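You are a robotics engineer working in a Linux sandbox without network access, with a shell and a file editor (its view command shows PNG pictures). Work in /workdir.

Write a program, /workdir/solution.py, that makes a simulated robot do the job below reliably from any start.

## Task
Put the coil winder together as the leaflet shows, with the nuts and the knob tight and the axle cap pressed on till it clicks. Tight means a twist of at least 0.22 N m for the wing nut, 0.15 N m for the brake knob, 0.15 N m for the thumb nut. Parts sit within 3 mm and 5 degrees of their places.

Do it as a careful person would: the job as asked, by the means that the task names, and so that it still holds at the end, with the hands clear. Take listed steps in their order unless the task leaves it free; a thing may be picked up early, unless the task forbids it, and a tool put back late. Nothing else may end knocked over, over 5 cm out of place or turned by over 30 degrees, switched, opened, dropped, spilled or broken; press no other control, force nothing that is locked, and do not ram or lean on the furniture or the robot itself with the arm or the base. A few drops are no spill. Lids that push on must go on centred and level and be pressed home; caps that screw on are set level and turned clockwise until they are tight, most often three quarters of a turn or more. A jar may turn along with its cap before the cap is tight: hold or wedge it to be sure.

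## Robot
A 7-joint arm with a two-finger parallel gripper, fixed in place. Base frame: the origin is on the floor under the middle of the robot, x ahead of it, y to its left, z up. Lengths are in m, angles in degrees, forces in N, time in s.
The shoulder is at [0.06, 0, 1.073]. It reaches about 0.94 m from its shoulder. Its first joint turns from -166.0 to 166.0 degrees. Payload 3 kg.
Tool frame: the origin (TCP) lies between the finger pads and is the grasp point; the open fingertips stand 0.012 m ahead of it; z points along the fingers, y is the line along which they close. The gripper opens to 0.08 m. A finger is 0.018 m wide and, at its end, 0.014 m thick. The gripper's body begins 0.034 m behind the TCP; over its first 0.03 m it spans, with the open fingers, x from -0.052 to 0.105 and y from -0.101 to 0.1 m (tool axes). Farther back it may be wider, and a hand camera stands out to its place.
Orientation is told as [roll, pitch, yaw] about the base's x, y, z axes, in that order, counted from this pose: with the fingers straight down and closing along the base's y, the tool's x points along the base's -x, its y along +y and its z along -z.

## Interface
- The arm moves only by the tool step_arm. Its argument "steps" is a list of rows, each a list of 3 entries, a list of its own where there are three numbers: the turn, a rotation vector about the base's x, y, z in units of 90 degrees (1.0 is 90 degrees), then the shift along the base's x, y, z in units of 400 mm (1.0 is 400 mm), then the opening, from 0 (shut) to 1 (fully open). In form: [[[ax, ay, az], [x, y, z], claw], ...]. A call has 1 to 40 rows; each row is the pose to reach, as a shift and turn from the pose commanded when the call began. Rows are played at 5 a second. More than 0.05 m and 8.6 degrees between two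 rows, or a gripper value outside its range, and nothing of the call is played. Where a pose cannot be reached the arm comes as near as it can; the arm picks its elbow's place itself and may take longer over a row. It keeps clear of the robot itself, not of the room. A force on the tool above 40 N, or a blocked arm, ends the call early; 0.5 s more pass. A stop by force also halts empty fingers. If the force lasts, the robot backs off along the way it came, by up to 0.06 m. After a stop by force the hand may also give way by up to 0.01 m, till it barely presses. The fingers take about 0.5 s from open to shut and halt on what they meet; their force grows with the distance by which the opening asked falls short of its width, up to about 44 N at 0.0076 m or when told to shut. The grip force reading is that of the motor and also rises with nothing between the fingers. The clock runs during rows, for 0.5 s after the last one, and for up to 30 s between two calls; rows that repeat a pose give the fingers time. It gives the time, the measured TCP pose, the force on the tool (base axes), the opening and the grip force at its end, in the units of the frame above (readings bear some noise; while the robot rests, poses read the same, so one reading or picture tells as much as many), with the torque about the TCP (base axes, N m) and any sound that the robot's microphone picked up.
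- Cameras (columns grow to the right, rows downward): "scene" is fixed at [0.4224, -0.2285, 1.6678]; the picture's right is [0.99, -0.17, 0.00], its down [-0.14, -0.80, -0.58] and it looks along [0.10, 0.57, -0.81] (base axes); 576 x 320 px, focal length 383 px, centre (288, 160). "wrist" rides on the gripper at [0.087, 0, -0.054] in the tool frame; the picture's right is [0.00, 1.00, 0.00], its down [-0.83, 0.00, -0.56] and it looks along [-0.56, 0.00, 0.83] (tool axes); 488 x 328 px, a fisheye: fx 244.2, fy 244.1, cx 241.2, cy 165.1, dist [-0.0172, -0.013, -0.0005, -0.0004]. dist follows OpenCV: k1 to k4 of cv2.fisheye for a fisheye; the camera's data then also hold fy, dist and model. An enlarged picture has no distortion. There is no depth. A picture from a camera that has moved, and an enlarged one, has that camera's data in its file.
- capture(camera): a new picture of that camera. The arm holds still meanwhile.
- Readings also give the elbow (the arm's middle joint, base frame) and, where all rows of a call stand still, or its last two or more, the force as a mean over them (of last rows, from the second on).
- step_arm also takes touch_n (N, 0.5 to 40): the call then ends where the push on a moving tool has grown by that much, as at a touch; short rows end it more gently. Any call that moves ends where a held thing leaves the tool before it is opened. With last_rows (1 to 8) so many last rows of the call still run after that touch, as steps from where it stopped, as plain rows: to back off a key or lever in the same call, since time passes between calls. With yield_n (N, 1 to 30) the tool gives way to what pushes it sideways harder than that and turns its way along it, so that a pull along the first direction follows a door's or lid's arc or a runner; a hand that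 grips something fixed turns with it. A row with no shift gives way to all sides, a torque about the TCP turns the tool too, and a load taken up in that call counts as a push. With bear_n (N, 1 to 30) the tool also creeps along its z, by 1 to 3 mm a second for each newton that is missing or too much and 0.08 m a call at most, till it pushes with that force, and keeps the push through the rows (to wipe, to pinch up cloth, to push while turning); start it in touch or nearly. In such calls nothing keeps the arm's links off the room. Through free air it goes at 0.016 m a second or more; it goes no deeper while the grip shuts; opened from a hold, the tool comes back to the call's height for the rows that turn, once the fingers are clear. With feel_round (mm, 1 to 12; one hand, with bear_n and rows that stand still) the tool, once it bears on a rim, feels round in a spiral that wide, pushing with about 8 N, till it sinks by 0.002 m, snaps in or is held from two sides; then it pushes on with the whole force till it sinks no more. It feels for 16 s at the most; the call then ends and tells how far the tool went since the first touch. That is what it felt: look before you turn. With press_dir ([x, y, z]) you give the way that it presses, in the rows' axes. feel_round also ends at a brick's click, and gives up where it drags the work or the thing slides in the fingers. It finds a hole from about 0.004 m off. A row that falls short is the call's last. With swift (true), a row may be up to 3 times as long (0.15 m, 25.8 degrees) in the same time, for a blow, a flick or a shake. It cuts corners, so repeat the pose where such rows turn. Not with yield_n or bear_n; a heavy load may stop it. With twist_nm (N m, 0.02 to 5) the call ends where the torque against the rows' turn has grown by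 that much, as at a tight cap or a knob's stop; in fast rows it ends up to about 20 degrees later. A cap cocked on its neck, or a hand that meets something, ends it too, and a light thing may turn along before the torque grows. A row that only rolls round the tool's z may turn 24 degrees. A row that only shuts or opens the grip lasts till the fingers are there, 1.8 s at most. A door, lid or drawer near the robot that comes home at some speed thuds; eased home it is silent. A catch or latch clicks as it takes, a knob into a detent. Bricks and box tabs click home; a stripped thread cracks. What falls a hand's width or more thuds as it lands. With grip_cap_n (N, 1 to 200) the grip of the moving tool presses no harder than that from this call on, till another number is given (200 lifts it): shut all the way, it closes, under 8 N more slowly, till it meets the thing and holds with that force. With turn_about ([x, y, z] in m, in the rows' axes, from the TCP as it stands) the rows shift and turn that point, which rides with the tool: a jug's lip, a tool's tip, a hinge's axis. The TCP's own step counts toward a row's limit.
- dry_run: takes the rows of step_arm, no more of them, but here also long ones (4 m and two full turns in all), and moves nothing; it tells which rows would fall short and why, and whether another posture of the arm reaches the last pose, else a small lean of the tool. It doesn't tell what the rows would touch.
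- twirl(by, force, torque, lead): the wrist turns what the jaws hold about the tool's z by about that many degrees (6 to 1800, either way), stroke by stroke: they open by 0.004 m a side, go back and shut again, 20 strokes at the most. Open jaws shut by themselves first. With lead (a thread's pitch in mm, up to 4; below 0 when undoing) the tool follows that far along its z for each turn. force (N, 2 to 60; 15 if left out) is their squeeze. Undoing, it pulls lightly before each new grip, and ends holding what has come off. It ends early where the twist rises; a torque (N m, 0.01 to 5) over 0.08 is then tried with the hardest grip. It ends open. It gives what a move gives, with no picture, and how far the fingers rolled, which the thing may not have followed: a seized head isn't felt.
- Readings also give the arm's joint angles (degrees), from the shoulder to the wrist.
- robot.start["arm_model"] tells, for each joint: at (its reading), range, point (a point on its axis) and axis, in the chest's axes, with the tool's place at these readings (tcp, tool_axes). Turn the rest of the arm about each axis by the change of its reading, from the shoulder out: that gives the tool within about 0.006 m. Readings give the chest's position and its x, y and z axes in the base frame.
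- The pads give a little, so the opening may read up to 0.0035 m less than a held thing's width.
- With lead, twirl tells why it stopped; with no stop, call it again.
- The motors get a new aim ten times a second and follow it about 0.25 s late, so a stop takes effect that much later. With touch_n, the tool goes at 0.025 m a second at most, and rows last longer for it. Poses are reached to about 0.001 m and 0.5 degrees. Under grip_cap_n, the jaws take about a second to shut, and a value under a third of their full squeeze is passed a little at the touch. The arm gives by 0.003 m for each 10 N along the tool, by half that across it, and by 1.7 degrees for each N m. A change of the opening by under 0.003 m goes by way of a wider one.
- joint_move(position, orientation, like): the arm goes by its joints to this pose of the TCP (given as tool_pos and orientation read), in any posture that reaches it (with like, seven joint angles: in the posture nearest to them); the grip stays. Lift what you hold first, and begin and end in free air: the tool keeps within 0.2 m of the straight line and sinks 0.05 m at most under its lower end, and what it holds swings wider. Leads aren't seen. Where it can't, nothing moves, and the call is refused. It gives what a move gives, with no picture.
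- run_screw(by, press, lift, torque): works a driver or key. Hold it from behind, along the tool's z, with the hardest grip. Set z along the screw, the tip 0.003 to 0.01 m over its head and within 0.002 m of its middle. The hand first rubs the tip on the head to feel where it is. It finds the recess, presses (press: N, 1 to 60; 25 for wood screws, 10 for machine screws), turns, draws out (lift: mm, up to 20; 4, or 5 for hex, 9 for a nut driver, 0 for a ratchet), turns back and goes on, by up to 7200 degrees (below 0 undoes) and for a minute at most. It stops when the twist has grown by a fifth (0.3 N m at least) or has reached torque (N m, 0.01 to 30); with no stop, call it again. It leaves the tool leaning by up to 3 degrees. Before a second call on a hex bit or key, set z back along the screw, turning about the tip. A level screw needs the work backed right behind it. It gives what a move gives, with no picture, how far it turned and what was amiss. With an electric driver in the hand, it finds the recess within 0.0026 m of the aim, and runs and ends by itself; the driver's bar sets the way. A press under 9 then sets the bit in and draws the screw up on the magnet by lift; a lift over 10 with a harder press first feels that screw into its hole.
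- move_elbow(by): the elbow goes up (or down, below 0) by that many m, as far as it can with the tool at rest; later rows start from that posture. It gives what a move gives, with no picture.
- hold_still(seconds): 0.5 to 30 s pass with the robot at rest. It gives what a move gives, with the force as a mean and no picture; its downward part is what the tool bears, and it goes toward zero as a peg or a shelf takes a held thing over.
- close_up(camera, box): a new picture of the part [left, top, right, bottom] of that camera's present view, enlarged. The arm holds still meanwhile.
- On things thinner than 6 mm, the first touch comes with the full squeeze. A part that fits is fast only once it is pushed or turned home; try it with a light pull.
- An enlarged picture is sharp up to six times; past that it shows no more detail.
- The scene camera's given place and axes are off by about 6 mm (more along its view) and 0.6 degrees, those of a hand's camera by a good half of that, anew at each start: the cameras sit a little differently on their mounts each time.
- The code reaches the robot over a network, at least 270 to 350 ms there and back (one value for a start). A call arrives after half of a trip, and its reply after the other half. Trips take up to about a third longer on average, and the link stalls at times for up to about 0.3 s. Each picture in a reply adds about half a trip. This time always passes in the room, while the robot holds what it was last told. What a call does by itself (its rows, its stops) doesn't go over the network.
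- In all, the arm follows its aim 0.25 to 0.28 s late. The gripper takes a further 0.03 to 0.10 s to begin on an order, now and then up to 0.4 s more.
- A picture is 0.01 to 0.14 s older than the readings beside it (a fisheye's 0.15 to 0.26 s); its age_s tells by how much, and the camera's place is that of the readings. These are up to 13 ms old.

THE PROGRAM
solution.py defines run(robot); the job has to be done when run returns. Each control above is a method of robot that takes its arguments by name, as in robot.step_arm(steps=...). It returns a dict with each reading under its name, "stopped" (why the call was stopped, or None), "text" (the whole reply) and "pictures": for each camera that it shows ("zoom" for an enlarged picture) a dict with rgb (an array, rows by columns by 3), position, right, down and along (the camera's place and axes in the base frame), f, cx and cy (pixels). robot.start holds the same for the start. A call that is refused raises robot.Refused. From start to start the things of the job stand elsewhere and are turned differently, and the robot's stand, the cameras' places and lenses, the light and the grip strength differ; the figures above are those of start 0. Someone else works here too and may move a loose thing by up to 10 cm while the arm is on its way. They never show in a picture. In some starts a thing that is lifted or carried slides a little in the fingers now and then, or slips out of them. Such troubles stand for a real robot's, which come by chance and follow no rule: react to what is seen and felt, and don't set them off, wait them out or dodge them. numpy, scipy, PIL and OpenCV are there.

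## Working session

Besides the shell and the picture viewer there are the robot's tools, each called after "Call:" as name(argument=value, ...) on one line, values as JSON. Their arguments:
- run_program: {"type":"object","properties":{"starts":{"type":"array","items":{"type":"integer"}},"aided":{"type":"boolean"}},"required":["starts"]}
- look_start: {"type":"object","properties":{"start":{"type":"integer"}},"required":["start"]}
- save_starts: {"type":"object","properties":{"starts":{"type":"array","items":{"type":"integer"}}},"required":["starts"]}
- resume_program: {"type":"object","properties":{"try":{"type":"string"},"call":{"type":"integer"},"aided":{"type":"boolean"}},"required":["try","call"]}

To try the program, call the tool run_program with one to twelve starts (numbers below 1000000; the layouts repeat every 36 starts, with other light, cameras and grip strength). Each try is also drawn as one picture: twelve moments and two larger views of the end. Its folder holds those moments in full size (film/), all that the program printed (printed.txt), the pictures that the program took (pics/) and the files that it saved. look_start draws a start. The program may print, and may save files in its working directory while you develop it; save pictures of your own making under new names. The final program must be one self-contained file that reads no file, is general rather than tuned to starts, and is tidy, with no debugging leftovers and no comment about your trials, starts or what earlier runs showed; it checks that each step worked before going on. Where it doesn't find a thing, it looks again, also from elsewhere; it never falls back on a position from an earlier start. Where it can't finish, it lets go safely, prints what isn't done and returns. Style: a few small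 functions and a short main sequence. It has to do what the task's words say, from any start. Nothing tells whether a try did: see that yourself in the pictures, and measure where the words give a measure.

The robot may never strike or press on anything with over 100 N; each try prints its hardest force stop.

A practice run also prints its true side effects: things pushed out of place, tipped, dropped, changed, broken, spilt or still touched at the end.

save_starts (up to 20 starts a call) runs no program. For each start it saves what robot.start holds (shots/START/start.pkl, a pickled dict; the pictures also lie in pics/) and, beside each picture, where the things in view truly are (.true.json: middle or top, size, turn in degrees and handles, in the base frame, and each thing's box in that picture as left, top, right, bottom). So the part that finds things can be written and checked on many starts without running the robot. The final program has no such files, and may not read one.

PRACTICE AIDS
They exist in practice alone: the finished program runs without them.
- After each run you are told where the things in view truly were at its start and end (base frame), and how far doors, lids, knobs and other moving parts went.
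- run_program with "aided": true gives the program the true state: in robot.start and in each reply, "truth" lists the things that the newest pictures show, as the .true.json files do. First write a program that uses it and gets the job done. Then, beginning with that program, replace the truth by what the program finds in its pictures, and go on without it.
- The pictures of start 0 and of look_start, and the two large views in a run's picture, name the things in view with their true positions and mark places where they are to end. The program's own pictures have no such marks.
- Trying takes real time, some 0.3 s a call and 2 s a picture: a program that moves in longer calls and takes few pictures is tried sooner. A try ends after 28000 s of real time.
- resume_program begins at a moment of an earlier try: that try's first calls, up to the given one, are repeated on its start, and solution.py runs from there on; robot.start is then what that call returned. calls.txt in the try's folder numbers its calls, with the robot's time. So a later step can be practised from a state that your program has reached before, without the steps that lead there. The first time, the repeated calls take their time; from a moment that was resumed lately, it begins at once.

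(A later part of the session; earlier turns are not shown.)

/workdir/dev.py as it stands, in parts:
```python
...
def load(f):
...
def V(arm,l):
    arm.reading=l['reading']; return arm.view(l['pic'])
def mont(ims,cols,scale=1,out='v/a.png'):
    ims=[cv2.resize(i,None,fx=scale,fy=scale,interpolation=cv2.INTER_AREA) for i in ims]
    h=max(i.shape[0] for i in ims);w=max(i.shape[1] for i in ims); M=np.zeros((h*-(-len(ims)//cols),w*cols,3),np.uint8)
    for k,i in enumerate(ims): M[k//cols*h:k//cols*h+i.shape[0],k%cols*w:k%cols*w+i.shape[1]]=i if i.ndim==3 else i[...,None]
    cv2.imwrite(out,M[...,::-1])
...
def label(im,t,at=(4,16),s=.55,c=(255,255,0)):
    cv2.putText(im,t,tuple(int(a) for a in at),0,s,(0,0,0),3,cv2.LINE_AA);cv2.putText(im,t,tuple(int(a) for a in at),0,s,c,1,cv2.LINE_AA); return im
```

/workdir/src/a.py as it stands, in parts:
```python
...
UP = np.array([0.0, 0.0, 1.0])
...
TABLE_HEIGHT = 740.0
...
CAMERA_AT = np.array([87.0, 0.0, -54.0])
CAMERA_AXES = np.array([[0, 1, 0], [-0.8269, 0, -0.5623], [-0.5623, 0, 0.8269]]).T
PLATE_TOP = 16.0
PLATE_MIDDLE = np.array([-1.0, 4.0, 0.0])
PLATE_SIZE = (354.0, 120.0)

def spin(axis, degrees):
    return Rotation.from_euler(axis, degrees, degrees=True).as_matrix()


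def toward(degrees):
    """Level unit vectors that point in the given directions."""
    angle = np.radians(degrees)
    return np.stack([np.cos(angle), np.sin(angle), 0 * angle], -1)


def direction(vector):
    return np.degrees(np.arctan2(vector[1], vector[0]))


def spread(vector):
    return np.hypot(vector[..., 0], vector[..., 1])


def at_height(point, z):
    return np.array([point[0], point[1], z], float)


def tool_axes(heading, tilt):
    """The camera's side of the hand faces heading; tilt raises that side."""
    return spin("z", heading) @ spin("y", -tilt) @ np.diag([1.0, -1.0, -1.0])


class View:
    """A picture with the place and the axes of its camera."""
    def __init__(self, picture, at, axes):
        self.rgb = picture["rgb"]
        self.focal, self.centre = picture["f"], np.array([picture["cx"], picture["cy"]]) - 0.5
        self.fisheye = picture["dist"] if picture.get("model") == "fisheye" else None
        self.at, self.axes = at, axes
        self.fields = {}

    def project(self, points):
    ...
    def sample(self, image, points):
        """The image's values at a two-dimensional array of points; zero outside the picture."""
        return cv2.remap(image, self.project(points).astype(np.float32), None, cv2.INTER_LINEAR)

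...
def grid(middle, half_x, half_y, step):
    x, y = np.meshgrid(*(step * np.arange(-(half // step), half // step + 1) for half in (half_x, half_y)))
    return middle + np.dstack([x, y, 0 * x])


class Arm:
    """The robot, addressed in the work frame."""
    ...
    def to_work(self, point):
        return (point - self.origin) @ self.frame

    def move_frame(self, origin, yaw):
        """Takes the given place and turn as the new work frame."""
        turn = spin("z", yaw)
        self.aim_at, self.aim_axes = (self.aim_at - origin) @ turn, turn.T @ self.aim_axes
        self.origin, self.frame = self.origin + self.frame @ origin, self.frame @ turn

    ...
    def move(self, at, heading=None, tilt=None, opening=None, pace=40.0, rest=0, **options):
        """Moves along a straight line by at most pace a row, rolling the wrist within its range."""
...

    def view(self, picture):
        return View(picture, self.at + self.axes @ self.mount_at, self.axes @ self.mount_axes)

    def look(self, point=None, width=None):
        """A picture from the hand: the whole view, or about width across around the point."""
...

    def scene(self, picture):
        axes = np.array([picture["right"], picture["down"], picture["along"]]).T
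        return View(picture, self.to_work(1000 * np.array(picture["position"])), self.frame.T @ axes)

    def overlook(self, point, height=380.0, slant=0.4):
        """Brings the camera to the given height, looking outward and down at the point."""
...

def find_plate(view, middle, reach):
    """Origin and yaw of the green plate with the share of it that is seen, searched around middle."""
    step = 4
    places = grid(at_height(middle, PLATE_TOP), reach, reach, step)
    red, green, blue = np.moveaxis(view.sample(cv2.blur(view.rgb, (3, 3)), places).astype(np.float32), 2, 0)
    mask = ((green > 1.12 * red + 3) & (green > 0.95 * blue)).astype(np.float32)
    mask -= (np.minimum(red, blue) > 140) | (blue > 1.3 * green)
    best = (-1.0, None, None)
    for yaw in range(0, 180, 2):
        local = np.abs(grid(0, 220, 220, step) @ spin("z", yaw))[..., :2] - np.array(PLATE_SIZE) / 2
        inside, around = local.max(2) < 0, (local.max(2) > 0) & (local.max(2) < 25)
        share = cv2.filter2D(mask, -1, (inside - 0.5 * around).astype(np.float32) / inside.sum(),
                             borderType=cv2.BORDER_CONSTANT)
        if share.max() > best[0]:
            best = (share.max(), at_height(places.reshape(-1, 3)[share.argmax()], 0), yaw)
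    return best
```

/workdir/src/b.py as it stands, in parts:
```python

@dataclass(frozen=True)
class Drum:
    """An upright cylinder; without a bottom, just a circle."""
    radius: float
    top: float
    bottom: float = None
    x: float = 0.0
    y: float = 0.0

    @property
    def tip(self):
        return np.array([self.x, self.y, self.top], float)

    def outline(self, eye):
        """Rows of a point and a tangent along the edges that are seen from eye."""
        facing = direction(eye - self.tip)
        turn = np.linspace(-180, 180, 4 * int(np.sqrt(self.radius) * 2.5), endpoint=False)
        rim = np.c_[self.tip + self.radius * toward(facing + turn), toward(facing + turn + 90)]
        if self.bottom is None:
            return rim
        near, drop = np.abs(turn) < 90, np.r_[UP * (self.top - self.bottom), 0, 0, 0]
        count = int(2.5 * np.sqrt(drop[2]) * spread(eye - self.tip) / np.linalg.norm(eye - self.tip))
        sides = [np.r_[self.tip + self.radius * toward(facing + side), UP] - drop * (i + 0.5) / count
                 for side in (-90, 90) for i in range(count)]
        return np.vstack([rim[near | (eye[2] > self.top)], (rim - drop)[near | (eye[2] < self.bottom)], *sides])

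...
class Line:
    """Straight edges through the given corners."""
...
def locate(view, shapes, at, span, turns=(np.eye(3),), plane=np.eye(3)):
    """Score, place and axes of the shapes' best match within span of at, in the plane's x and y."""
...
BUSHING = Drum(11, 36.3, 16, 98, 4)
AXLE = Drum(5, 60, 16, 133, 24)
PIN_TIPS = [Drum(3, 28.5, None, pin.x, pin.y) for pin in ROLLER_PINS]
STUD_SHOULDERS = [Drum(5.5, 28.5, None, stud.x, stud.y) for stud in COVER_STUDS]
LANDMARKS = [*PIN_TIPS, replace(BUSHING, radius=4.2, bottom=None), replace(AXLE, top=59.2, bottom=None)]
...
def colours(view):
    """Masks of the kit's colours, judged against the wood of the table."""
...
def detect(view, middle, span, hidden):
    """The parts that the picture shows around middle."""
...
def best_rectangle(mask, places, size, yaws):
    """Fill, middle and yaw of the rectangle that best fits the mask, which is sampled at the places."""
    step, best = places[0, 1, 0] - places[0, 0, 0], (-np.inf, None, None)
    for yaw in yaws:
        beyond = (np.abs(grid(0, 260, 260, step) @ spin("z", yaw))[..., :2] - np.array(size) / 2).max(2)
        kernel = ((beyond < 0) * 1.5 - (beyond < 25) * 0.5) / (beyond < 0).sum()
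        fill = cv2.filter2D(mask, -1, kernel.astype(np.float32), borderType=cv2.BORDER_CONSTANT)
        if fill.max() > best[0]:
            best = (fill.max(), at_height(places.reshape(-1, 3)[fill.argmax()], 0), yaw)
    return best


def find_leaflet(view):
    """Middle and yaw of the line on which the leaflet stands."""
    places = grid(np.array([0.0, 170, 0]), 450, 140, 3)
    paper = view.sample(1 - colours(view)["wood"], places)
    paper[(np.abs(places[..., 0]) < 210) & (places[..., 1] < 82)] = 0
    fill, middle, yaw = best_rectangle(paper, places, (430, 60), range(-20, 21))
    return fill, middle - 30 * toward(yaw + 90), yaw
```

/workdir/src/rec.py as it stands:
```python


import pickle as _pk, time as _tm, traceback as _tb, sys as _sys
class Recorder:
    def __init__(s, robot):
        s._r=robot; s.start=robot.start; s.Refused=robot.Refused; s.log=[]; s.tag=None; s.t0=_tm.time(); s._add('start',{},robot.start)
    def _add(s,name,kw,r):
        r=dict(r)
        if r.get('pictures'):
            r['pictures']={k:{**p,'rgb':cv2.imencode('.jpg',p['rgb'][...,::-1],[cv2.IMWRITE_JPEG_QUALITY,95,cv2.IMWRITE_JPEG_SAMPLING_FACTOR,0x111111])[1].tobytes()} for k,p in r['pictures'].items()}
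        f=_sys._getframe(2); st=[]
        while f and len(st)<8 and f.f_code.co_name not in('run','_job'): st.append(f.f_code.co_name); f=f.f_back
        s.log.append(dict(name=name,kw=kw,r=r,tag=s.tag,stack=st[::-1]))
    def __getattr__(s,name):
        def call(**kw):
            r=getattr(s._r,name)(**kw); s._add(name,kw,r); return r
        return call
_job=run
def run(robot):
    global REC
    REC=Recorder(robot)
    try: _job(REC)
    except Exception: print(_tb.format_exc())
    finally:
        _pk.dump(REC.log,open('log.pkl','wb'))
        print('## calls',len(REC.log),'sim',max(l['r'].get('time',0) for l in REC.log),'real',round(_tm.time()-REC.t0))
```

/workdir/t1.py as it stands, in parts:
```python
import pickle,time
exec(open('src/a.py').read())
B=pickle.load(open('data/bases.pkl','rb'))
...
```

View /workdir/v/a.png

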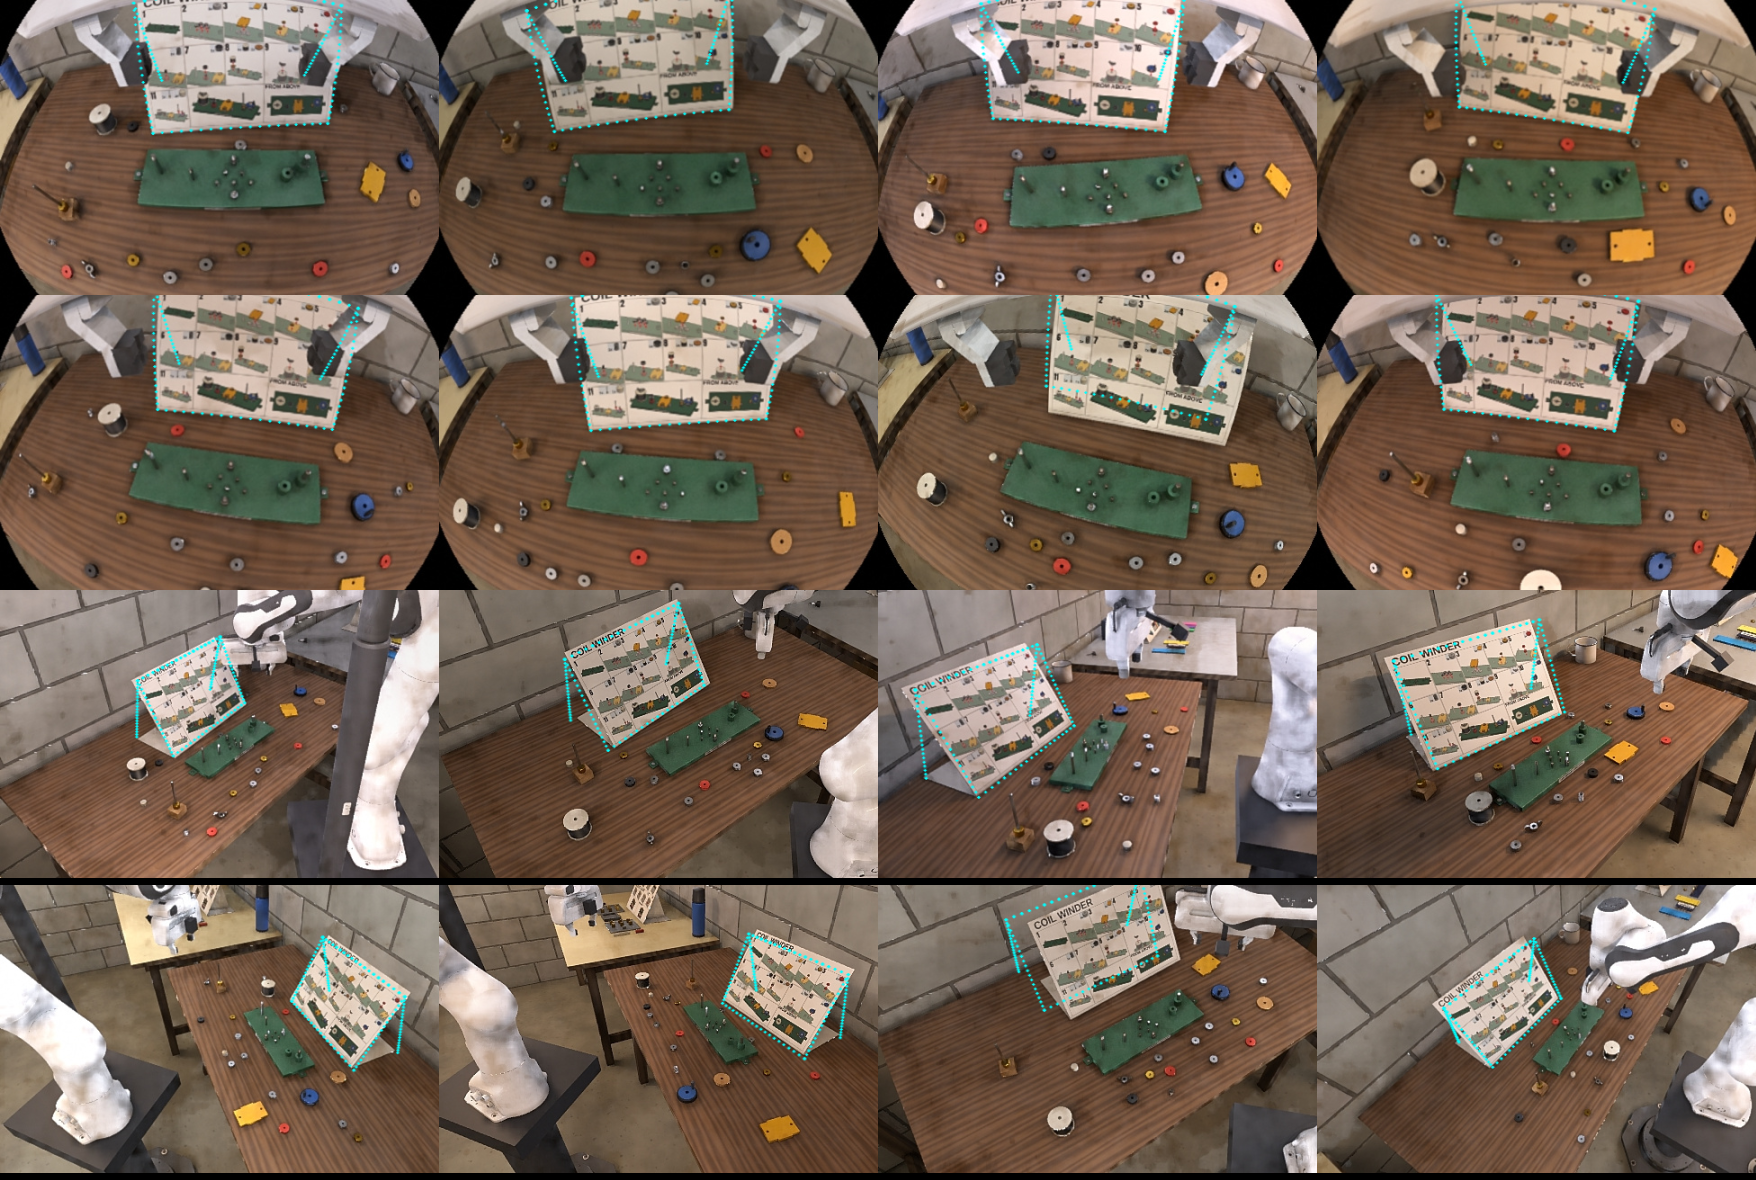

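```bash
cd /workdir; python3 - <<'E'
s=open('src/b.py').read()
s=s.replace("borderType=cv2.BORDER_CONSTANT","borderType=cv2.BORDER_REPLICATE")
s=s[:s.index('def find_leaflet')]+'''@dataclass
class Leaflet:
    """The leaning card; at is the middle of the line on which it stands."""
    at: np.ndarray
    axes: np.ndarray
    HALF_WIDTH, HEIGHT, DEPTH, LEAN = 210.0, 270.0, 140.0, 0.44

    def distance(self, points):
        x, y, z = np.moveaxis((points - self.at) @ self.axes, -1, 0)
        return np.max([np.abs(x) - self.HALF_WIDTH, 0.9 * (self.LEAN * z - y), y - self.DEPTH, z - self.HEIGHT], 0)

    def hides(self, view, point):
        return self.distance(np.linspace(point, view.at, 80)).min() < 0


def find_leaflet(view):
    places = grid(np.array([0.0, 170, 0]), 450, 140, 3)
    paper = view.sample(1 - colours(view)["wood"], places)
    paper[(np.abs(places[..., 0]) < 210) & (places[..., 1] < 82)] = 0
    fill, middle, yaw = best_rectangle(paper, places, (2 * Leaflet.HALF_WIDTH + 10, 60), range(-20, 21))
    side, up = Leaflet.HALF_WIDTH, 130
    rim = Line([(-side, Leaflet.LEAN * up, up), (-side, 0, 1), (0, 0, 1), (side, 0, 1), (side, Leaflet.LEAN * up, up)])
    _, at, axes = locate(view, [rim], middle - 30 * toward(yaw + 90), 8, [spin("z", yaw + d / 2) for d in range(-3, 4)])
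    return Leaflet(at, axes)
'''
open('src/b.py','w').write(s)
E
cat > t6.py <<'E'
exec(open('dev.py').read())
ims=[]
for f in sorted(glob.glob('data/k*.pkl')):
    arm,L=load(f); v=V(arm,[l for l in L if l['name']=='capture'][0]); lf=find_leaflet(v)
    t0=time.time(); found=[]; T={}
    hidden=lambda v,p: lf.hides(v,p) or (abs(p[0]+1)<180 and abs(p[1]-4)<62)
    for l in L:
        if l['tag']!='survey' or 'pic' not in l: continue
        v=V(arm,l); d=v.axes@np.r_[(244-v.centre)/v.focal,1]; mid=v.at-d*v.at[2]/d[2]
        for p in detect(v,mid,220,hidden):
            u=v.project(p.face).round().astype(int); p.crop=np.pad(v.rgb,((150,150),(150,150),(0,0)))[u[1]+100:u[1]+200,u[0]+100:u[0]+200][::-1,::-1].copy(); found.append(p)
        for t in l['r']['truth']: T[(t['name'],*np.round(t['centre'],2))]=t
    T=[(t['name'],arm.to_work(1000*np.array(t['centre']))) for t in T.values()]
    P=[]
    for p in sorted(found,key=lambda p:-p.evidence):
        if all(spread(p.at-q.at)>.8*(p.kind.body.radius+q.kind.body.radius) for q in P): P.append(p)
    miss=[(n,c) for n,c in T if not any(p.kind.name==n and spread(p.at-c)<5 for p in P)]
    ex=[p for p in P if not any(p.kind.name==n and spread(p.at-c)<5 for n,c in T)]
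    print(f,lf.at,round(direction(lf.axes[:,0]),1),len(P),round(time.time()-t0),'s miss',miss,'minscore',min((round(float(p.score),2),p.kind.name) for p in P if p not in ex))
    for p in ex:
        if p.crop.shape==(100,100,3): ims.append(label(label(cv2.resize(p.crop,(140,140)),f[6:-4]+' '+p.kind.name.split()[-1],s=.45),'%.2f %d'%(p.score,p.evidence),(4,134),.45))
mont(ims,13)
E
python3 t6.py
```

```text
data/k1.pkl [ 30.29 136.44   0.  ] 5.5 21 20 s miss [] minscore (0.44, 'steel spring')
data/k10.pkl [-32.7  168.65   0.  ] 8.0 21 18 s miss [] minscore (0.47, 'hand wheel')
data/k11.pkl [-59.72 178.87   0.  ] -11.5 19 19 s miss [('steel spring', array([-180.8 , -220.99,   10.  ]))] minscore (0.44, 'winding mandrel')
data/k13.pkl [-24.12 186.36   0.  ] -10.5 21 22 s miss [] minscore (0.38, 'winding mandrel')
data/k15.pkl [ 16.88 173.     0.  ] 1.5 22 19 s miss [('roller cover', array([ 253.95, -201.66,    4.  ]))] minscore (0.41, 'winding mandrel')
data/k19.pkl [ 30.87 163.79   0.  ] 10.0 20 19 s miss [('roller cover', array([436.35, -45.93,   4.  ]))] minscore (0.44, 'steel spring')
data/k2.pkl [ 50.86 168.67   0.  ] 1.5 21 18 s miss [] minscore (0.39, 'steel spring')
data/k4.pkl [-75.2  173.04   0.  ] -3.0 21 17 s miss [] minscore (0.45, 'steel spring')
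data/k5.pkl [-40.82 142.36   0.  ] -1.0 21 18 s miss [('roller cover', array([441.82, -89.31,   4.  ]))] minscore (0.41, 'hand wheel')
data/k9.pkl [ 19.84 143.     0.  ] 1.5 22 18 s miss [] minscore (0.39, 'steel spring')
```

View /workdir/v/a.png

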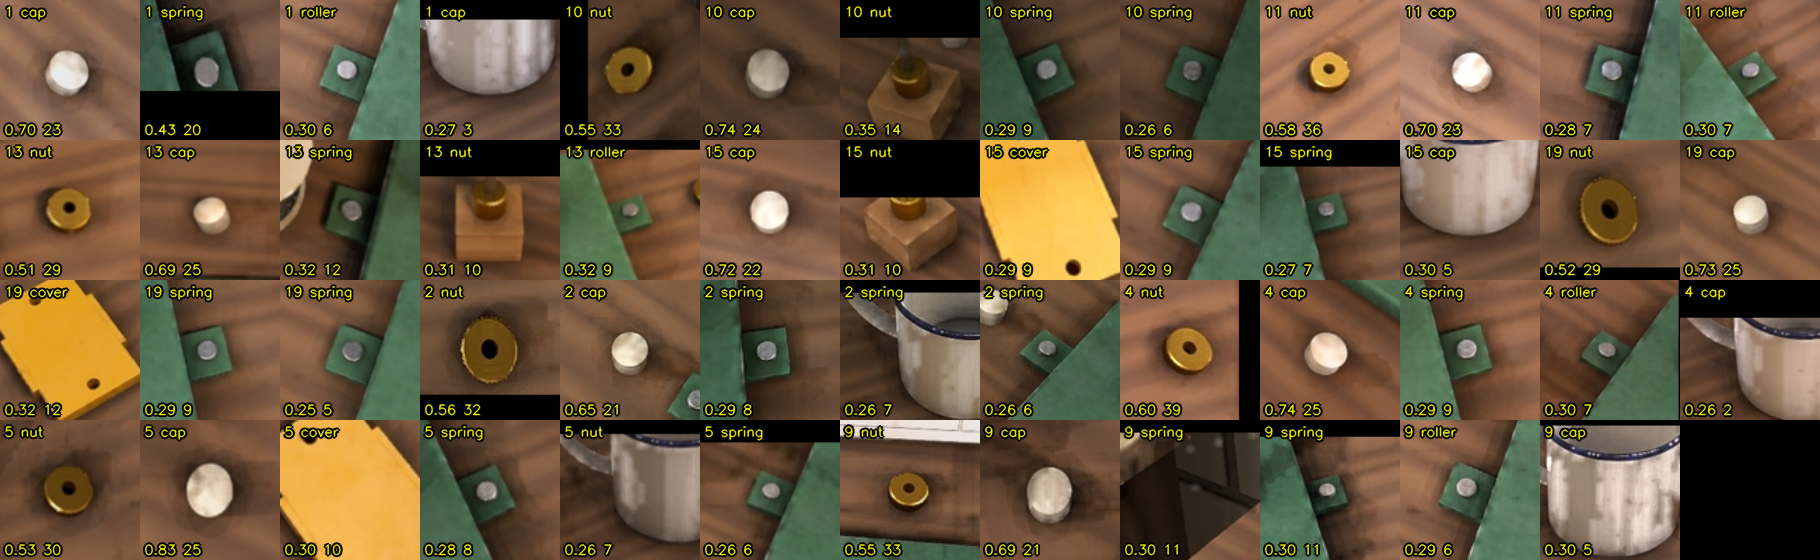

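```bash
cd /workdir; python3 - <<'E'
s=open('src/a.py').read()
s=s[:s.index('\n\ndef find_plate')]
s=s.replace('''def spin(''','''class Trouble(Exception):
    """A step has not worked."""


def spin(''')
s=s.replace('''    def view(self, picture):''','''    def settle(self):
        self.reading = self.robot.hold_still(seconds=0.5)

    def view(self, picture):''')
open('src/a.py','w').write(s)
s=open('src/b.py').read()
s=s.replace('''@dataclass
class Leaflet''','''def find_plate(arm, view):
    """Lays the work frame on the green plate, if the picture shows it."""
    places = grid(at_height(arm.shoulder, PLATE_TOP), 900, 900, 4)
    red, green, blue = np.moveaxis(view.sample(cv2.blur(view.rgb, (3, 3)), places).astype(np.float32), 2, 0)
    mask = ((green > 1.12 * red + 3) & (green > 0.95 * blue)).astype(np.float32)
    mask -= (np.minimum(red, blue) > 140) | (blue > 1.3 * green)
    fill, middle, yaw = best_rectangle(mask, places, PLATE_SIZE, range(0, 180, 2))
    if fill < 0.6:
        return False
    if toward(yaw + 90) @ (middle - arm.shoulder) < 0:
        yaw -= 180
    arm.move_frame(middle - spin("z", yaw) @ PLATE_MIDDLE, yaw)
    return True


def search_plate(arm):
    """Finds the plate roughly and brings the hand's camera over it."""
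    found = find_plate(arm, arm.scene()) or find_plate(arm, arm.look())
    for bearing in (0, 45, 90, -45, -90):
        arm.overlook(np.zeros(3) if found else arm.to_work(at_height(600 * toward(bearing), TABLE_HEIGHT)))
        above, found = found, find_plate(arm, arm.look())
        if above and found:
            return
    raise Trouble("the winder's plate is not in sight")


def sight_landmarks(view, span):
    """Pairs of a point of the plate and the pixel that shows it."""
    def shown(mark, margin):
        return np.abs(view.project(mark.tip) - len(view.rgb) / 2).max() < len(view.rgb) / 2 - margin

    if span > 10:
        score, at, axes = locate(view, PIN_TIPS + STUD_SHOULDERS, np.zeros(3), span, [spin("z", a) for a in range(-4, 5, 2)])
        return [(pin.tip, view.project(at + axes @ pin.tip)) for pin in PIN_TIPS if shown(pin, 60) and score > 0.2]
    fits = [(mark, *locate(view, [mark], np.zeros(3), span)) for mark in LANDMARKS if shown(mark, 25)]
    return [(mark.tip, view.project(at + mark.tip)) for mark, score, at, _ in fits if score > 0.33]


def calibrate(arm):
    """Fits the camera's mount and the plate's place to pictures of its pins from several sides."""
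    shots = []
    for x, z, side in ((0, 112, 90), (-110, 125, 180), (110, 112, 180), (0, 112, 270), (110, 112, 350), (-110, 125, 350)):
        at = np.array([x, -5.0, z])
        heading = direction(at - arm.shoulder) + side
        if not shots:
            shots.append((arm.look(28 * UP, 150).picture, arm.at, arm.axes))
            arm.move(at_height(at, 180), heading, 0, opening=50)
        arm.move(at, heading, 0)
        arm.settle()
        for point in [28 * UP] + [(BUSHING.tip + AXLE.tip) / 2] * (x > 0):
            shots.append((arm.look(point, 125).picture, arm.at, arm.axes))

    def views(fit):
        turn, mount = spin("z", fit[8]), CAMERA_AXES @ spin("xyz", fit[3:6])
        return [View(picture, (at + axes @ (CAMERA_AT + fit[:3]) - [*fit[6:8], 0]) @ turn, turn.T @ axes @ mount)
                for picture, at, axes in shots]

    def errors(fit, sightings):
        return np.concatenate([(view.project(point) - pixel) * np.linalg.norm(point - view.at) / view.focal
                               for view, seen in zip(views(fit), sightings) for point, pixel in seen] + [0.1 * fit[3:6]])

    fit = np.zeros(9)
    for span in (30, 4, 2):
        sightings = [sight_landmarks(view, span) for view in views(fit)]
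        result = least_squares(errors, fit, loss="soft_l1", f_scale=0.3, args=(sightings,))
        fit = result.x
    print("calibration", fit.round(2), len(result.fun), np.percentile(np.abs(result.fun), [50, 90, 100]).round(2))  #DEV
    if (np.abs(result.fun) < 0.6).sum() < 45:
        raise Trouble("the winder's pins cannot be made out")
    arm.mount_at, arm.mount_axes = CAMERA_AT + fit[:3], CAMERA_AXES @ spin("xyz", fit[3:6])
    arm.move_frame(np.array([*fit[6:8], 0]), fit[8])


@dataclass
class Leaflet''')
open('src/b.py','w').write(s)
s=open('src/a.py').read()
s=s.replace('''        self.rgb = picture["rgb"]''','''        self.picture, self.rgb = picture, picture["rgb"]''')
s=s.replace('''    def scene(self, picture):
''','''    def scene(self):
        picture = self.robot.capture(camera="scene")["pictures"]["scene"]
''')
open('src/a.py','w').write(s)
E
cat > c2.py <<'E'


def run(robot):
    arm=Arm(robot); search_plate(arm); calibrate(arm); print('frame',arm.origin.round(2),round(direction(arm.frame[:,0]),2))
    robot.log[0]['frame']=(arm.origin,arm.frame); robot.log[0]['mount']=(arm.mount_at,arm.mount_axes)
    arm.move(AXLE.tip+UP*60,270,0,opening=0); arm.move(AXLE.tip+UP*20); arm.move(AXLE.tip,pace=1,touch_n=3); print('axle',(arm.at-AXLE.tip).round(2),arm.reading['contact_force'])
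    arm.move(AXLE.tip+UP*60); P=np.array([-50,-35,16.]); arm.move(P+UP*80); arm.move(P+UP*20); arm.move(P,pace=1,touch_n=3); print('plate',(arm.at-P).round(2),arm.reading['contact_force'])
    arm.move(at_height(P,180))
    if abs(robot.start['tool_pos'][0]-.3584)>.001: return
    for h in (200,290,20):
        arm.move(np.array([-150,-150,150.]),h,0,opening=40); v=arm.scene(); u=v.project(arm.at+UP*70)
        robot.close_up(camera='scene',box=[int(x) for x in (*(u-62),*(u+62))])
    M=arm.to_work(1000*np.array([t for t in robot.start['truth'] if 'mandrel' in t['name']][0]['centre']))
    arm.move(at_height(arm.at,200),270,0); A=tool_axes(290,0)
    for x,y in [(-25,0),(-35,0),(-45,0),(-45,25),(-45,-25),(-38,50),(-38,-50),(-25,85),(0,95),(0,60),(25,85),(38,50),(40,25),(40,0),(60,0),(75,0),(90,0),(102,0),(90,20),(90,32),(90,-20),(90,-32),(40,-30),(38,-50),(115,0)]:
        P=M-A@[x,y,0]; arm.move(at_height(P,165),290,0,opening=20); arm.move(at_height(P,110),rest=1); ok=arm.move(at_height(P,35),pace=4,touch_n=2.5)
        print((x,y),'free' if ok else round(arm.at[2]-132,1),end='; '); arm.move(at_height(arm.aim_at,165))
E
cat src/a.py src/b.py c2.py src/rec.py > solution.py
```

```text
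(no output)
```

Call:
run_program(starts=[2,10,13], aided=true)

```text
start 2: the program ran to its end; ended at 231 s after 143 calls; force stops 1, the hardest at 40 N; side effects: none; picture: runs/014_start2/film.png
truly, at the start (base frame, m): cork disc middle [0.507, 0.14, 0.744], turned -23.0 degrees; wire spool middle [0.023, 0.636, 0.765], turned -148.0 degrees; felt pad middle [0.222, 0.392, 0.744], turned -126.0 degrees; felt pad middle [0.357, 0.18, 0.744], turned 77.0 degrees; steel spring middle [0.157, 0.38, 0.75], turned 83.0 degrees; grooved roller middle [0.33, 0.335, 0.746], turned 167.0 degrees; grooved roller middle [0.593, 0.145, 0.746], turned 167.0 degrees; grooved roller middle [0.278, 0.279, 0.746], turned -74.0 degrees; grooved roller middle [0.387, 0.3, 0.746], turned -12.0 degrees; grooved roller middle [0.255, 0.429, 0.746], turned 157.0 degrees; roller cover middle [0.636, 0.329, 0.744], turned -126.0 degrees; hand wheel middle [0.523, 0.276, 0.762], turned 162.0 degrees; winding mandrel middle [0.15, 0.825, 0.81], turned -62.0 degrees; wing nut middle [0.173, 0.508, 0.75], turned 102.0 degrees; brake knob middle [0.123, 0.478, 0.746], turned 98.0 degrees; thumb nut middle [0.2, 0.444, 0.744], turned 20.0 degrees
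truly, at the end (base frame, m): cork disc middle [0.507, 0.14, 0.744], turned -23.0 degrees; wire spool middle [0.023, 0.636, 0.765], turned -148.0 degrees; felt pad middle [0.222, 0.392, 0.744], turned -126.0 degrees; steel spring middle [0.157, 0.38, 0.75], turned 83.0 degrees; grooved roller middle [0.593, 0.145, 0.746], turned 167.0 degrees; grooved roller middle [0.255, 0.429, 0.746], turned 157.0 degrees; roller cover middle [0.636, 0.329, 0.744], turned -126.0 degrees; winding mandrel middle [0.15, 0.825, 0.81], turned -62.0 degrees; wing nut middle [0.173, 0.508, 0.75], turned 102.0 degrees; brake knob middle [0.123, 0.478, 0.746], turned 98.0 degrees; thumb nut middle [0.2, 0.444, 0.744], turned 20.0 degrees; axle cap middle [0.186, 0.65, 0.747], turned -64.0 degrees; wooden block middle [0.15, 0.825, 0.753], turned -62.0 degrees; coil winder leaflet middle [0.559, 0.63, 0.873], turned -44.0 degrees
calibration [-2.32 -1.66 -0.89  0.1  -0.36 -0.08  3.9   1.98 -1.08] 85 [0.1  0.33 0.65]
frame [339.41 478.06 740.  ] -45.08
axle [-0.2 -0.1 12.5] [-1.2, -0.9, 1.2]
plate [ 0.31  0.23 12.4 ] [1.0, -0.7, -0.2]
(-25, 0) -84.7; (-35, 0) -45.1; (-45, 0) -44.8; (-45, 25) free; (-45, -25) free; (-38, 50) free; (-38, -50) -41.3; (-25, 85) free; (0, 95) -35.1; (0, 60) -34.6; (25, 85) 9.1; (38, 50) 25.4; (40, 25) 24.0; (40, 0) 29.1; (60, 0) 29.0; (75, 0) 29.2; (90, 0) 29.1; (102, 0) 28.6; (90, 20) 28.0; (90, 32) 29.6; (90, -20) 26.5; (90, -32) 31.8; (40, -30) 25.3; (38, -50) 27.6; (115, 0) 29.9; ## calls 144 sim 230.5 real 164

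start 10: the program ran to its end; ended at 56 s after 33 calls; force stops 0; side effects: none; picture: runs/014_start10/film.png
truly, at the start (base frame, m): cork disc middle [0.217, -0.622, 0.744], turned 15.0 degrees; wire spool middle [0.689, 0.012, 0.765], turned -93.0 degrees; felt pad middle [0.397, -0.157, 0.744], turned -71.0 degrees; felt pad middle [0.298, -0.552, 0.744], turned 169.0 degrees; steel spring middle [0.28, -0.267, 0.75], turned 35.0 degrees; grooved roller middle [0.536, -0.158, 0.746], turned 51.0 degrees; grooved roller middle [0.433, -0.097, 0.746], turned -104.0 degrees; grooved roller middle [0.233, -0.272, 0.746], turned -119.0 degrees; grooved roller middle [0.256, -0.213, 0.746], turned 67.0 degrees; grooved roller middle [0.314, -0.229, 0.746], turned -82.0 degrees; roller cover middle [0.085, -0.44, 0.744], turned -101.0 degrees; hand wheel middle [0.207, -0.371, 0.762], turned 19.0 degrees; winding mandrel middle [0.732, -0.153, 0.81], turned -131.0 degrees; wing nut middle [0.511, 0.021, 0.75], turned -65.0 degrees; brake knob middle [0.6, -0.144, 0.746], turned 171.0 degrees; thumb nut middle [0.641, -0.238, 0.744], turned 29.0 degrees
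truly, at the end (base frame, m): cork disc middle [0.217, -0.622, 0.744], turned 15.0 degrees; wire spool middle [0.689, 0.012, 0.765], turned -93.0 degrees; felt pad middle [0.397, -0.157, 0.744], turned -71.0 degrees; felt pad middle [0.298, -0.552, 0.744], turned 169.0 degrees; steel spring middle [0.28, -0.267, 0.75], turned 35.0 degrees; grooved roller middle [0.536, -0.158, 0.746], turned 51.0 degrees; grooved roller middle [0.433, -0.097, 0.746], turned -104.0 degrees; grooved roller middle [0.233, -0.272, 0.746], turned -119.0 degrees; grooved roller middle [0.256, -0.213, 0.746], turned 67.0 degrees; grooved roller middle [0.314, -0.229, 0.746], turned -82.0 degrees; roller cover middle [0.085, -0.44, 0.744], turned -101.0 degrees; hand wheel middle [0.207, -0.371, 0.762], turned 19.0 degrees; winding mandrel middle [0.732, -0.153, 0.81], turned -131.0 degrees; wing nut middle [0.511, 0.021, 0.75], turned -65.0 degrees; brake knob middle [0.6, -0.144, 0.746], turned 171.0 degrees; thumb nut middle [0.641, -0.238, 0.744], turned 29.0 degrees
calibration [-2.11  0.86  4.5   0.2   0.61  0.64 -7.24 -2.3  -1.01] 85 [0.12 0.34 0.59]
frame [ 407.33 -339.49  740.  ] -135.01
axle [ 0.52 -0.22 12.5 ] [0.5, -0.1, -0.3]
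plate [-0.31  0.18 12.4 ] [-0.5, -0.3, 0.8]
## calls 34 sim 55.5 real 44

start 13: the program ran to its end; ended at 57 s after 33 calls; force stops 0; side effects: none; picture: runs/014_start13/film.png
truly, at the start (base frame, m): cork disc middle [0.646, -0.431, 0.744], turned -171.0 degrees; wire spool middle [0.739, 0.24, 0.765], turned -120.0 degrees; felt pad middle [0.839, -0.035, 0.744], turned -23.0 degrees; felt pad middle [0.558, -0.273, 0.744], turned 64.0 degrees; steel spring middle [0.598, 0.055, 0.75], turned 86.0 degrees; grooved roller middle [0.79, -0.311, 0.746], turned 16.0 degrees; grooved roller middle [0.845, -0.191, 0.746], turned 94.0 degrees; grooved roller middle [0.569, -0.056, 0.746], turned -33.0 degrees; grooved roller middle [0.613, 0.249, 0.746], turned 162.0 degrees; grooved roller middle [0.637, 0.093, 0.746], turned 113.0 degrees; roller cover middle [0.624, -0.148, 0.744], turned 177.0 degrees; hand wheel middle [0.698, -0.331, 0.762], turned -161.0 degrees; winding mandrel middle [0.9, 0.286, 0.81], turned -71.0 degrees; wing nut middle [0.621, 0.19, 0.75], turned 68.0 degrees; brake knob middle [0.631, -0.03, 0.746], turned 67.0 degrees; thumb nut middle [0.835, 0.11, 0.744], turned 21.0 degrees
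truly, at the end (base frame, m): cork disc middle [0.646, -0.431, 0.744], turned -171.0 degrees; wire spool middle [0.739, 0.24, 0.765], turned -120.0 degrees; felt pad middle [0.839, -0.035, 0.744], turned -23.0 degrees; felt pad middle [0.558, -0.273, 0.744], turned 64.0 degrees; steel spring middle [0.598, 0.055, 0.75], turned 86.0 degrees; grooved roller middle [0.79, -0.311, 0.746], turned 16.0 degrees; grooved roller middle [0.845, -0.191, 0.746], turned 94.0 degrees; grooved roller middle [0.569, -0.056, 0.746], turned -33.0 degrees; grooved roller middle [0.613, 0.249, 0.746], turned 162.0 degrees; grooved roller middle [0.637, 0.093, 0.746], turned 113.0 degrees; roller cover middle [0.624, -0.148, 0.744], turned 177.0 degrees; hand wheel middle [0.698, -0.331, 0.762], turned -161.0 degrees; winding mandrel middle [0.9, 0.286, 0.81], turned -71.0 degrees; wing nut middle [0.621, 0.19, 0.75], turned 68.0 degrees; brake knob middle [0.631, -0.03, 0.746], turned 67.0 degrees; thumb nut middle [0.835, 0.11, 0.744], turned 21.0 degrees
calibration [-2.52  1.14 -2.8  -0.25  0.07  0.29  0.95  4.    0.08] 83 [0.1  0.27 1.55]
frame [728.    -1.95 740.  ] -89.92
axle [-0.12 -0.09 12.7 ] [-0.1, 0.2, 0.5]
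plate [ 0.19 -0.32 12.2 ] [0.4, 0.2, 0.3]
## calls 34 sim 56.7 real 43
```

```bash
cd /workdir; python3 - <<'E'
exec(open('dev.py').read())
arm,L=load('runs/014_start2/log.pkl')
mont([l['pic']['rgb'] for l in L if l['name']=='close_up' and l['kw']['camera']=='scene'],3)
E
```

```text
(no output)
```

View /workdir/v/a.png

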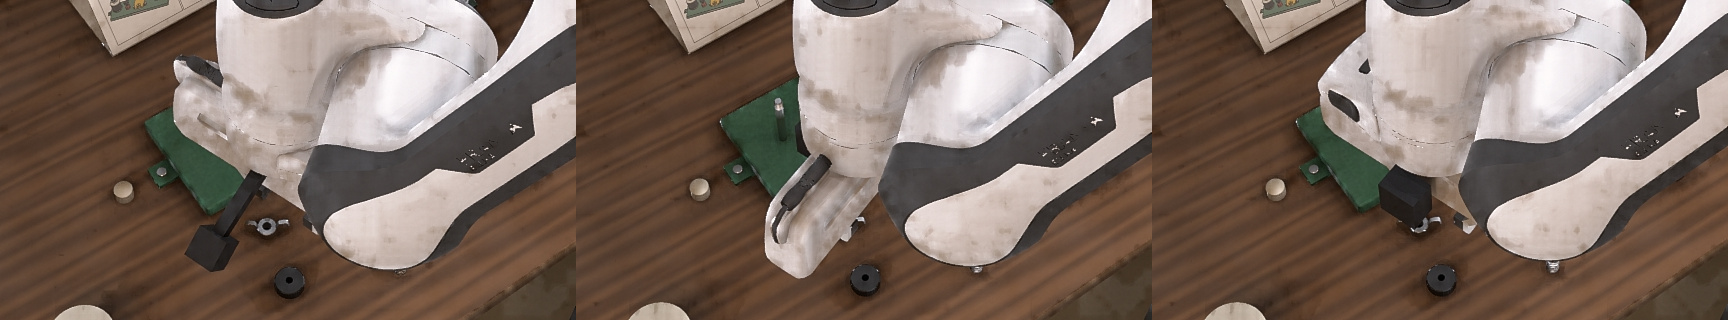

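```bash
cd /workdir; cat > lg.py <<'E'
exec(open('dev.py').read())
f=sys.argv[1]; arm,L=load(f if f.endswith('pkl') else glob.glob(f'runs/*{f}/log.pkl')[0])
for l in L[int(sys.argv[2]):int(sys.argv[3])]:
    r=l['r']; kw={k:v for k,v in l['kw'].items() if k not in('steps','box','position','orientation','like','camera')}
    s=f"{l['i']} {'>'.join(x for x in l['stack'] if x not in('play','move','call'))[-34:]} {l['name'][:5]} {len(l['kw'].get('steps',[])) or ''} {' '.join(f'{k}={v}' for k,v in kw.items())}"
    if 'tool_pos' in r:
        arm.reading=r; A=arm.axes
        s+=f" t{r['time']:.0f} {arm.at.round(1)} h{(direction(A[:,1])+90)%360:.0f}/{np.degrees(np.arcsin(A[2,0])):.0f} F{(np.array(r['contact_force'])@arm.frame).round().astype(int)} T{r['ft_torque'][2]} o{r['opening']*1000:.1f} q{r['joint angles'][2]:.0f},{r['joint angles'][3]:.0f},{r['joint angles'][6]:.0f} {(r['stopped'] or '')[:70]} {'REACH' if 'out of reach' in r['text'] else ''} {r.get('heard','')}"
    print(' '.join(s.split()))
E
python3 lg.py 014_start2 41 95 | cut -c1-190
```

```text
41 scene captu
42 close
43 step_ 14 t75 [-149.4 -149.9 200.4] h270/-0 F[0 0 0] T0.0 o39.8 q34,140,38
44 step_ 9 t78 [-369.4 88.9 167.9] h290/-0 F[0 0 0] T-0.01 o20.2 q20,27,23
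45 step_ 3 t79 [-370.4 88.7 112. ] h290/0 F[1 0 0] T-0.02 o20.2 q11,29,21
46 step_ 19 touch_n=2.5 t84 [-368.6 84.6 47.3] h290/0 F[0 0 0] T0.0 o20.2 q1,27,20 REACH
47 step_ 3 t85 [-370.3 83.7 165. ] h290/0 F[0 0 0] T-0.01 o20.2 q-0,37,19
48 step_ 1 t86 [-368.1 78.6 165.6] h290/0 F[ 1 0 -1] T-0.05 o20.2 q-0,44,20
49 step_ 3 t88 [-368. 77.8 110.7] h290/-0 F[0 0 0] T-0.01 o20.2 q-0,47,20
50 step_ 19 touch_n=2.5 t90 [-368.3 78.8 86.9] h290/-0 F[0 0 1] T0.03 o20.2 q0,45,20 stopped in row 8: the force on the tool changed by as much as was aske
51 step_ 2 t91 [-367.6 78.1 163.7] h290/-0 F[ 0 0 -1] T0.01 o20.2 q0,46,20
52 step_ 1 t93 [-363.3 68.2 164.4] h290/0 F[0 0 0] T-0.03 o20.2 q1,54,20
53 step_ 3 t94 [-365.5 68.7 110.6] h290/0 F[0 0 0] T0.03 o20.2 q1,52,20
54 step_ 19 touch_n=2.5 t96 [-364.6 68.9 87.2] h290/0 F[0 0 1] T-0.01 o20.2 q1,52,20 stopped in row 8: the force on the tool changed by as much as was aske
55 step_ 2 t98 [-363.3 68.4 162.9] h290/0 F[ 1 -1 -1] T0.01 o20.2 q1,53,20
56 step_ 1 t99 [-341.7 77. 163.6] h290/0 F[0 2 0] T0.02 o20.2 q1,58,19
57 step_ 3 t100 [-341.3 76.5 109.5] h290/0 F[ 0 0 -1] T0.0 o20.2 q2,58,19
58 step_ 19 touch_n=2.5 t105 [-340.5 76.3 34.3] h290/0 F[0 0 0] T-0.02 o20.2 q2,55,19
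59 step_ 4 t107 [-340.1 75.7 163.7] h290/0 F[ 1 0 -1] T0.0 o20.2 q2,59,19
60 step_ 2 t108 [-386.7 59.6 164.4] h290/0 F[0 0 0] T0.0 o20.2 q3,47,22
61 step_ 3 t110 [-387.7 59.6 107.7] h290/0 F[0 0 0] T0.02 o20.2 q3,47,22
62 step_ 19 touch_n=2.5 t114 [-386.9 59.7 34.4] h290/0 F[0 0 0] T0.01 o20.2 q3,42,22
63 step_ 4 t116 [-386. 59.2 163.3] h290/0 F[ 0 1 -1] T0.0 o20.2 q4,48,23
64 step_ 2 t118 [-321. 90.1 163.9] h290/0 F[0 0 0] T0.0 o20.2 q1,59,16
65 step_ 3 t119 [-318.2 90.9 110.5] h290/0 F[ 0 -1 0] T-0.02 o20.2 q1,60,16
66 step_ 19 touch_n=2.5 t124 [-318.4 91.4 34.2] h290/0 F[ 0 0 -1] T-0.04 o20.2 q1,57,17
67 step_ 4 t125 [-317.9 90.7 163.8] h290/0 F[-1 0 1] T0.04 o20.2 q2,60,17
68 step_ 3 t128 [-404. 57.8 165.6] h290/0 F[0 1 0] T0.04 o20.2 q2,24,23 REACH
69 step_ 3 t130 [-407.6 56.6 136.9] h290/0 F[0 0 1] T0.0 o20.2 q2,26,23 REACH
70 step_ 26 touch_n=2.5 t133 [-408.3 55.9 90.7] h290/-0 F[ 0 0 -1] T-0.04 o20.2 q0,27,23 REACH
71 step_ 2 t135 [-409.8 55. 165.3] h290/-0 F[0 0 0] T-0.02 o20.2 q-0,26,23
72 step_ 4 t137 [-291.1 116.1 165. ] h290/-0 F[-1 -1 0] T0.02 o20.2 q0,57,14
73 step_ 3 t138 [-290.7 117.1 109.9] h290/-0 F[1 1 0] T-0.03 o20.2 q0,57,14
74 step_ 19 touch_n=2.5 t143 [-290.9 116.3 34.2] h290/-0 F[0 0 1] T0.0 o20.2 q1,54,14
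75 step_ 4 t145 [-290.7 114.9 164.9] h290/-0 F[ 0 1 -1] T0.03 o20.2 q1,58,15
76 step_ 1 t146 [-289.7 142.2 165.9] h290/-0 F[0 1 1] T0.0 o20.2 q1,39,13
77 step_ 3 t147 [-289.9 143.1 108.8] h290/-0 F[-1 0 0] T0.0 o20.2 q1,39,13
78 step_ 19 touch_n=2.5 t149 [-289.7 142.9 96.9] h290/-0 F[0 0 0] T-0.01 o20.2 q1,39,13 stopped in row 5: the force on the tool changed by as much as was aske
79 step_ 2 t151 [-289.3 143.3 164.6] h290/-0 F[0 1 0] T0.01 o20.2 q2,38,13
80 step_ 1 t152 [-301.8 138.8 164.9] h290/-0 F[0 0 0] T0.0 o20.2 q2,28,14 REACH
81 step_ 3 t153 [-311.4 133.4 137.8] h290/0 F[1 1 0] T-0.02 o20.2 q2,26,15 REACH
82 step_ 26 touch_n=2.5 t157 [-314.9 130.2 97.4] h290/0 F[0 0 1] T0.01 o20.2 q-2,25,14 stopped in row 12: the force on the tool changed by as much as was ask
83 step_ 2 t158 [-314.7 129.9 164.9] h290/-0 F[-1 0 0] T0.03 o20.2 q-1,29,15
84 step_ 1 t159 [-314.6 129.7 164.6] h290/-0 F[ 0 -1 0] T-0.01 o20.2 q-1,30,15 REACH
85 step_ 3 t160 [-313.1 130.7 160.1] h290/-0 F[ 1 -1 0] T0.01 o20.2 q-0,30,15 REACH
86 step_ 33 touch_n=2.5 t163 [-310.7 134.7 141.1] h290/-0 F[ 0 0 -1] T-0.01 o20.2 q-1,28,14 REACH
87 step_ 1 t164 [-310.3 133.9 165.5] h290/-0 F[-1 1 0] T0.02 o20.2 q-1,33,14
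88 step_ 2 t165 [-310.2 133.8 165.5] h290/-0 F[ 0 -1 -1] T-0.03 o20.2 q-1,33,14 REACH
89 step_ 3 t166 [-310.7 133.9 163.9] h290/-0 F[0 0 0] T0.02 o20.2 q-1,32,14 REACH
90 step_ 35 touch_n=2.5 t168 [-312.1 133.5 157.4] h290/-0 F[0 0 0] T-0.02 o20.2 q-0,29,14 REACH
91 step_ 1 t169 [-311.7 133.1 164.3] h290/-0 F[0 0 0] T0.0 o20.2 q-0,32,14
92 step_ 2 t170 [-311.8 133.3 164.5] h290/-0 F[0 0 0] T0.02 o20.2 q-0,32,14 REACH
93 step_ 4 t171 [-312.8 132.8 162.9] h290/-0 F[ 0 -1 1] T0.02 o20.2 q-0,30,14 REACH
94 step_ 36 touch_n=2.5 t172 [-313.8 133. 156. ] h290/-1 F[-1 0 0] T-0.01 o20.2 q-1,24,14 REACH
```

```bash
cd /workdir; python3 - <<'E'
exec(open('dev.py').read())
arm,L=load('runs/014_start2/log.pkl')
for l in L:
    if l['r'].get('stopped'): print(l['i'],l['r']['stopped'][15:])
s=open('c2.py').read()
a=s.index("    arm.move(AXLE.tip+UP*60,270");b=s.index("    M=arm")
s=s[:a]+s[b:]
a=s.index("[(-25,0)");b=s.index("]:\n        P=M")
s=s[:a]+"[(-20,0),(-30,0),(-40,0),(-50,0),(-60,0),(-40,15),(-40,-15),(-40,-30),(-28,30),(-28,55),(-36,55),(-28,-55),(-20,85),(0,95),(0,108),(0,40),(20,85),(28,55),(40,25),(40,0),(60,0),(75,0),(90,0),(102,0),(115,0),(125,0),(90,16),(90,24),(90,-16),(90,-24),(40,-30),(20,-85),(0,-95),(0,-108)"+s[b:]
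s=s.replace("290","200").replace("pace=4,","pace=3,").replace("P,110)","P,105)").replace("P,35)","P,45)")
open('c2.py','w').write(s)
E
cat src/a.py src/b.py c2.py src/rec.py > solution.py
```

```text
28 10: the force on the tool passed its limit at 40 N (the readings are from after the stop); the commanded pose is now the measured one
32 11: the force on the tool changed by as much as was asked; the commanded pose now lies on the row's line, as far along as the tool got
50 8: the force on the tool changed by as much as was asked; the commanded pose now lies on the row's line, as far along as the tool got
54 8: the force on the tool changed by as much as was asked; the commanded pose now lies on the row's line, as far along as the tool got
78 5: the force on the tool changed by as much as was asked; the commanded pose now lies on the row's line, as far along as the tool got
82 12: the force on the tool changed by as much as was asked; the commanded pose now lies on the row's line, as far along as the tool got
```

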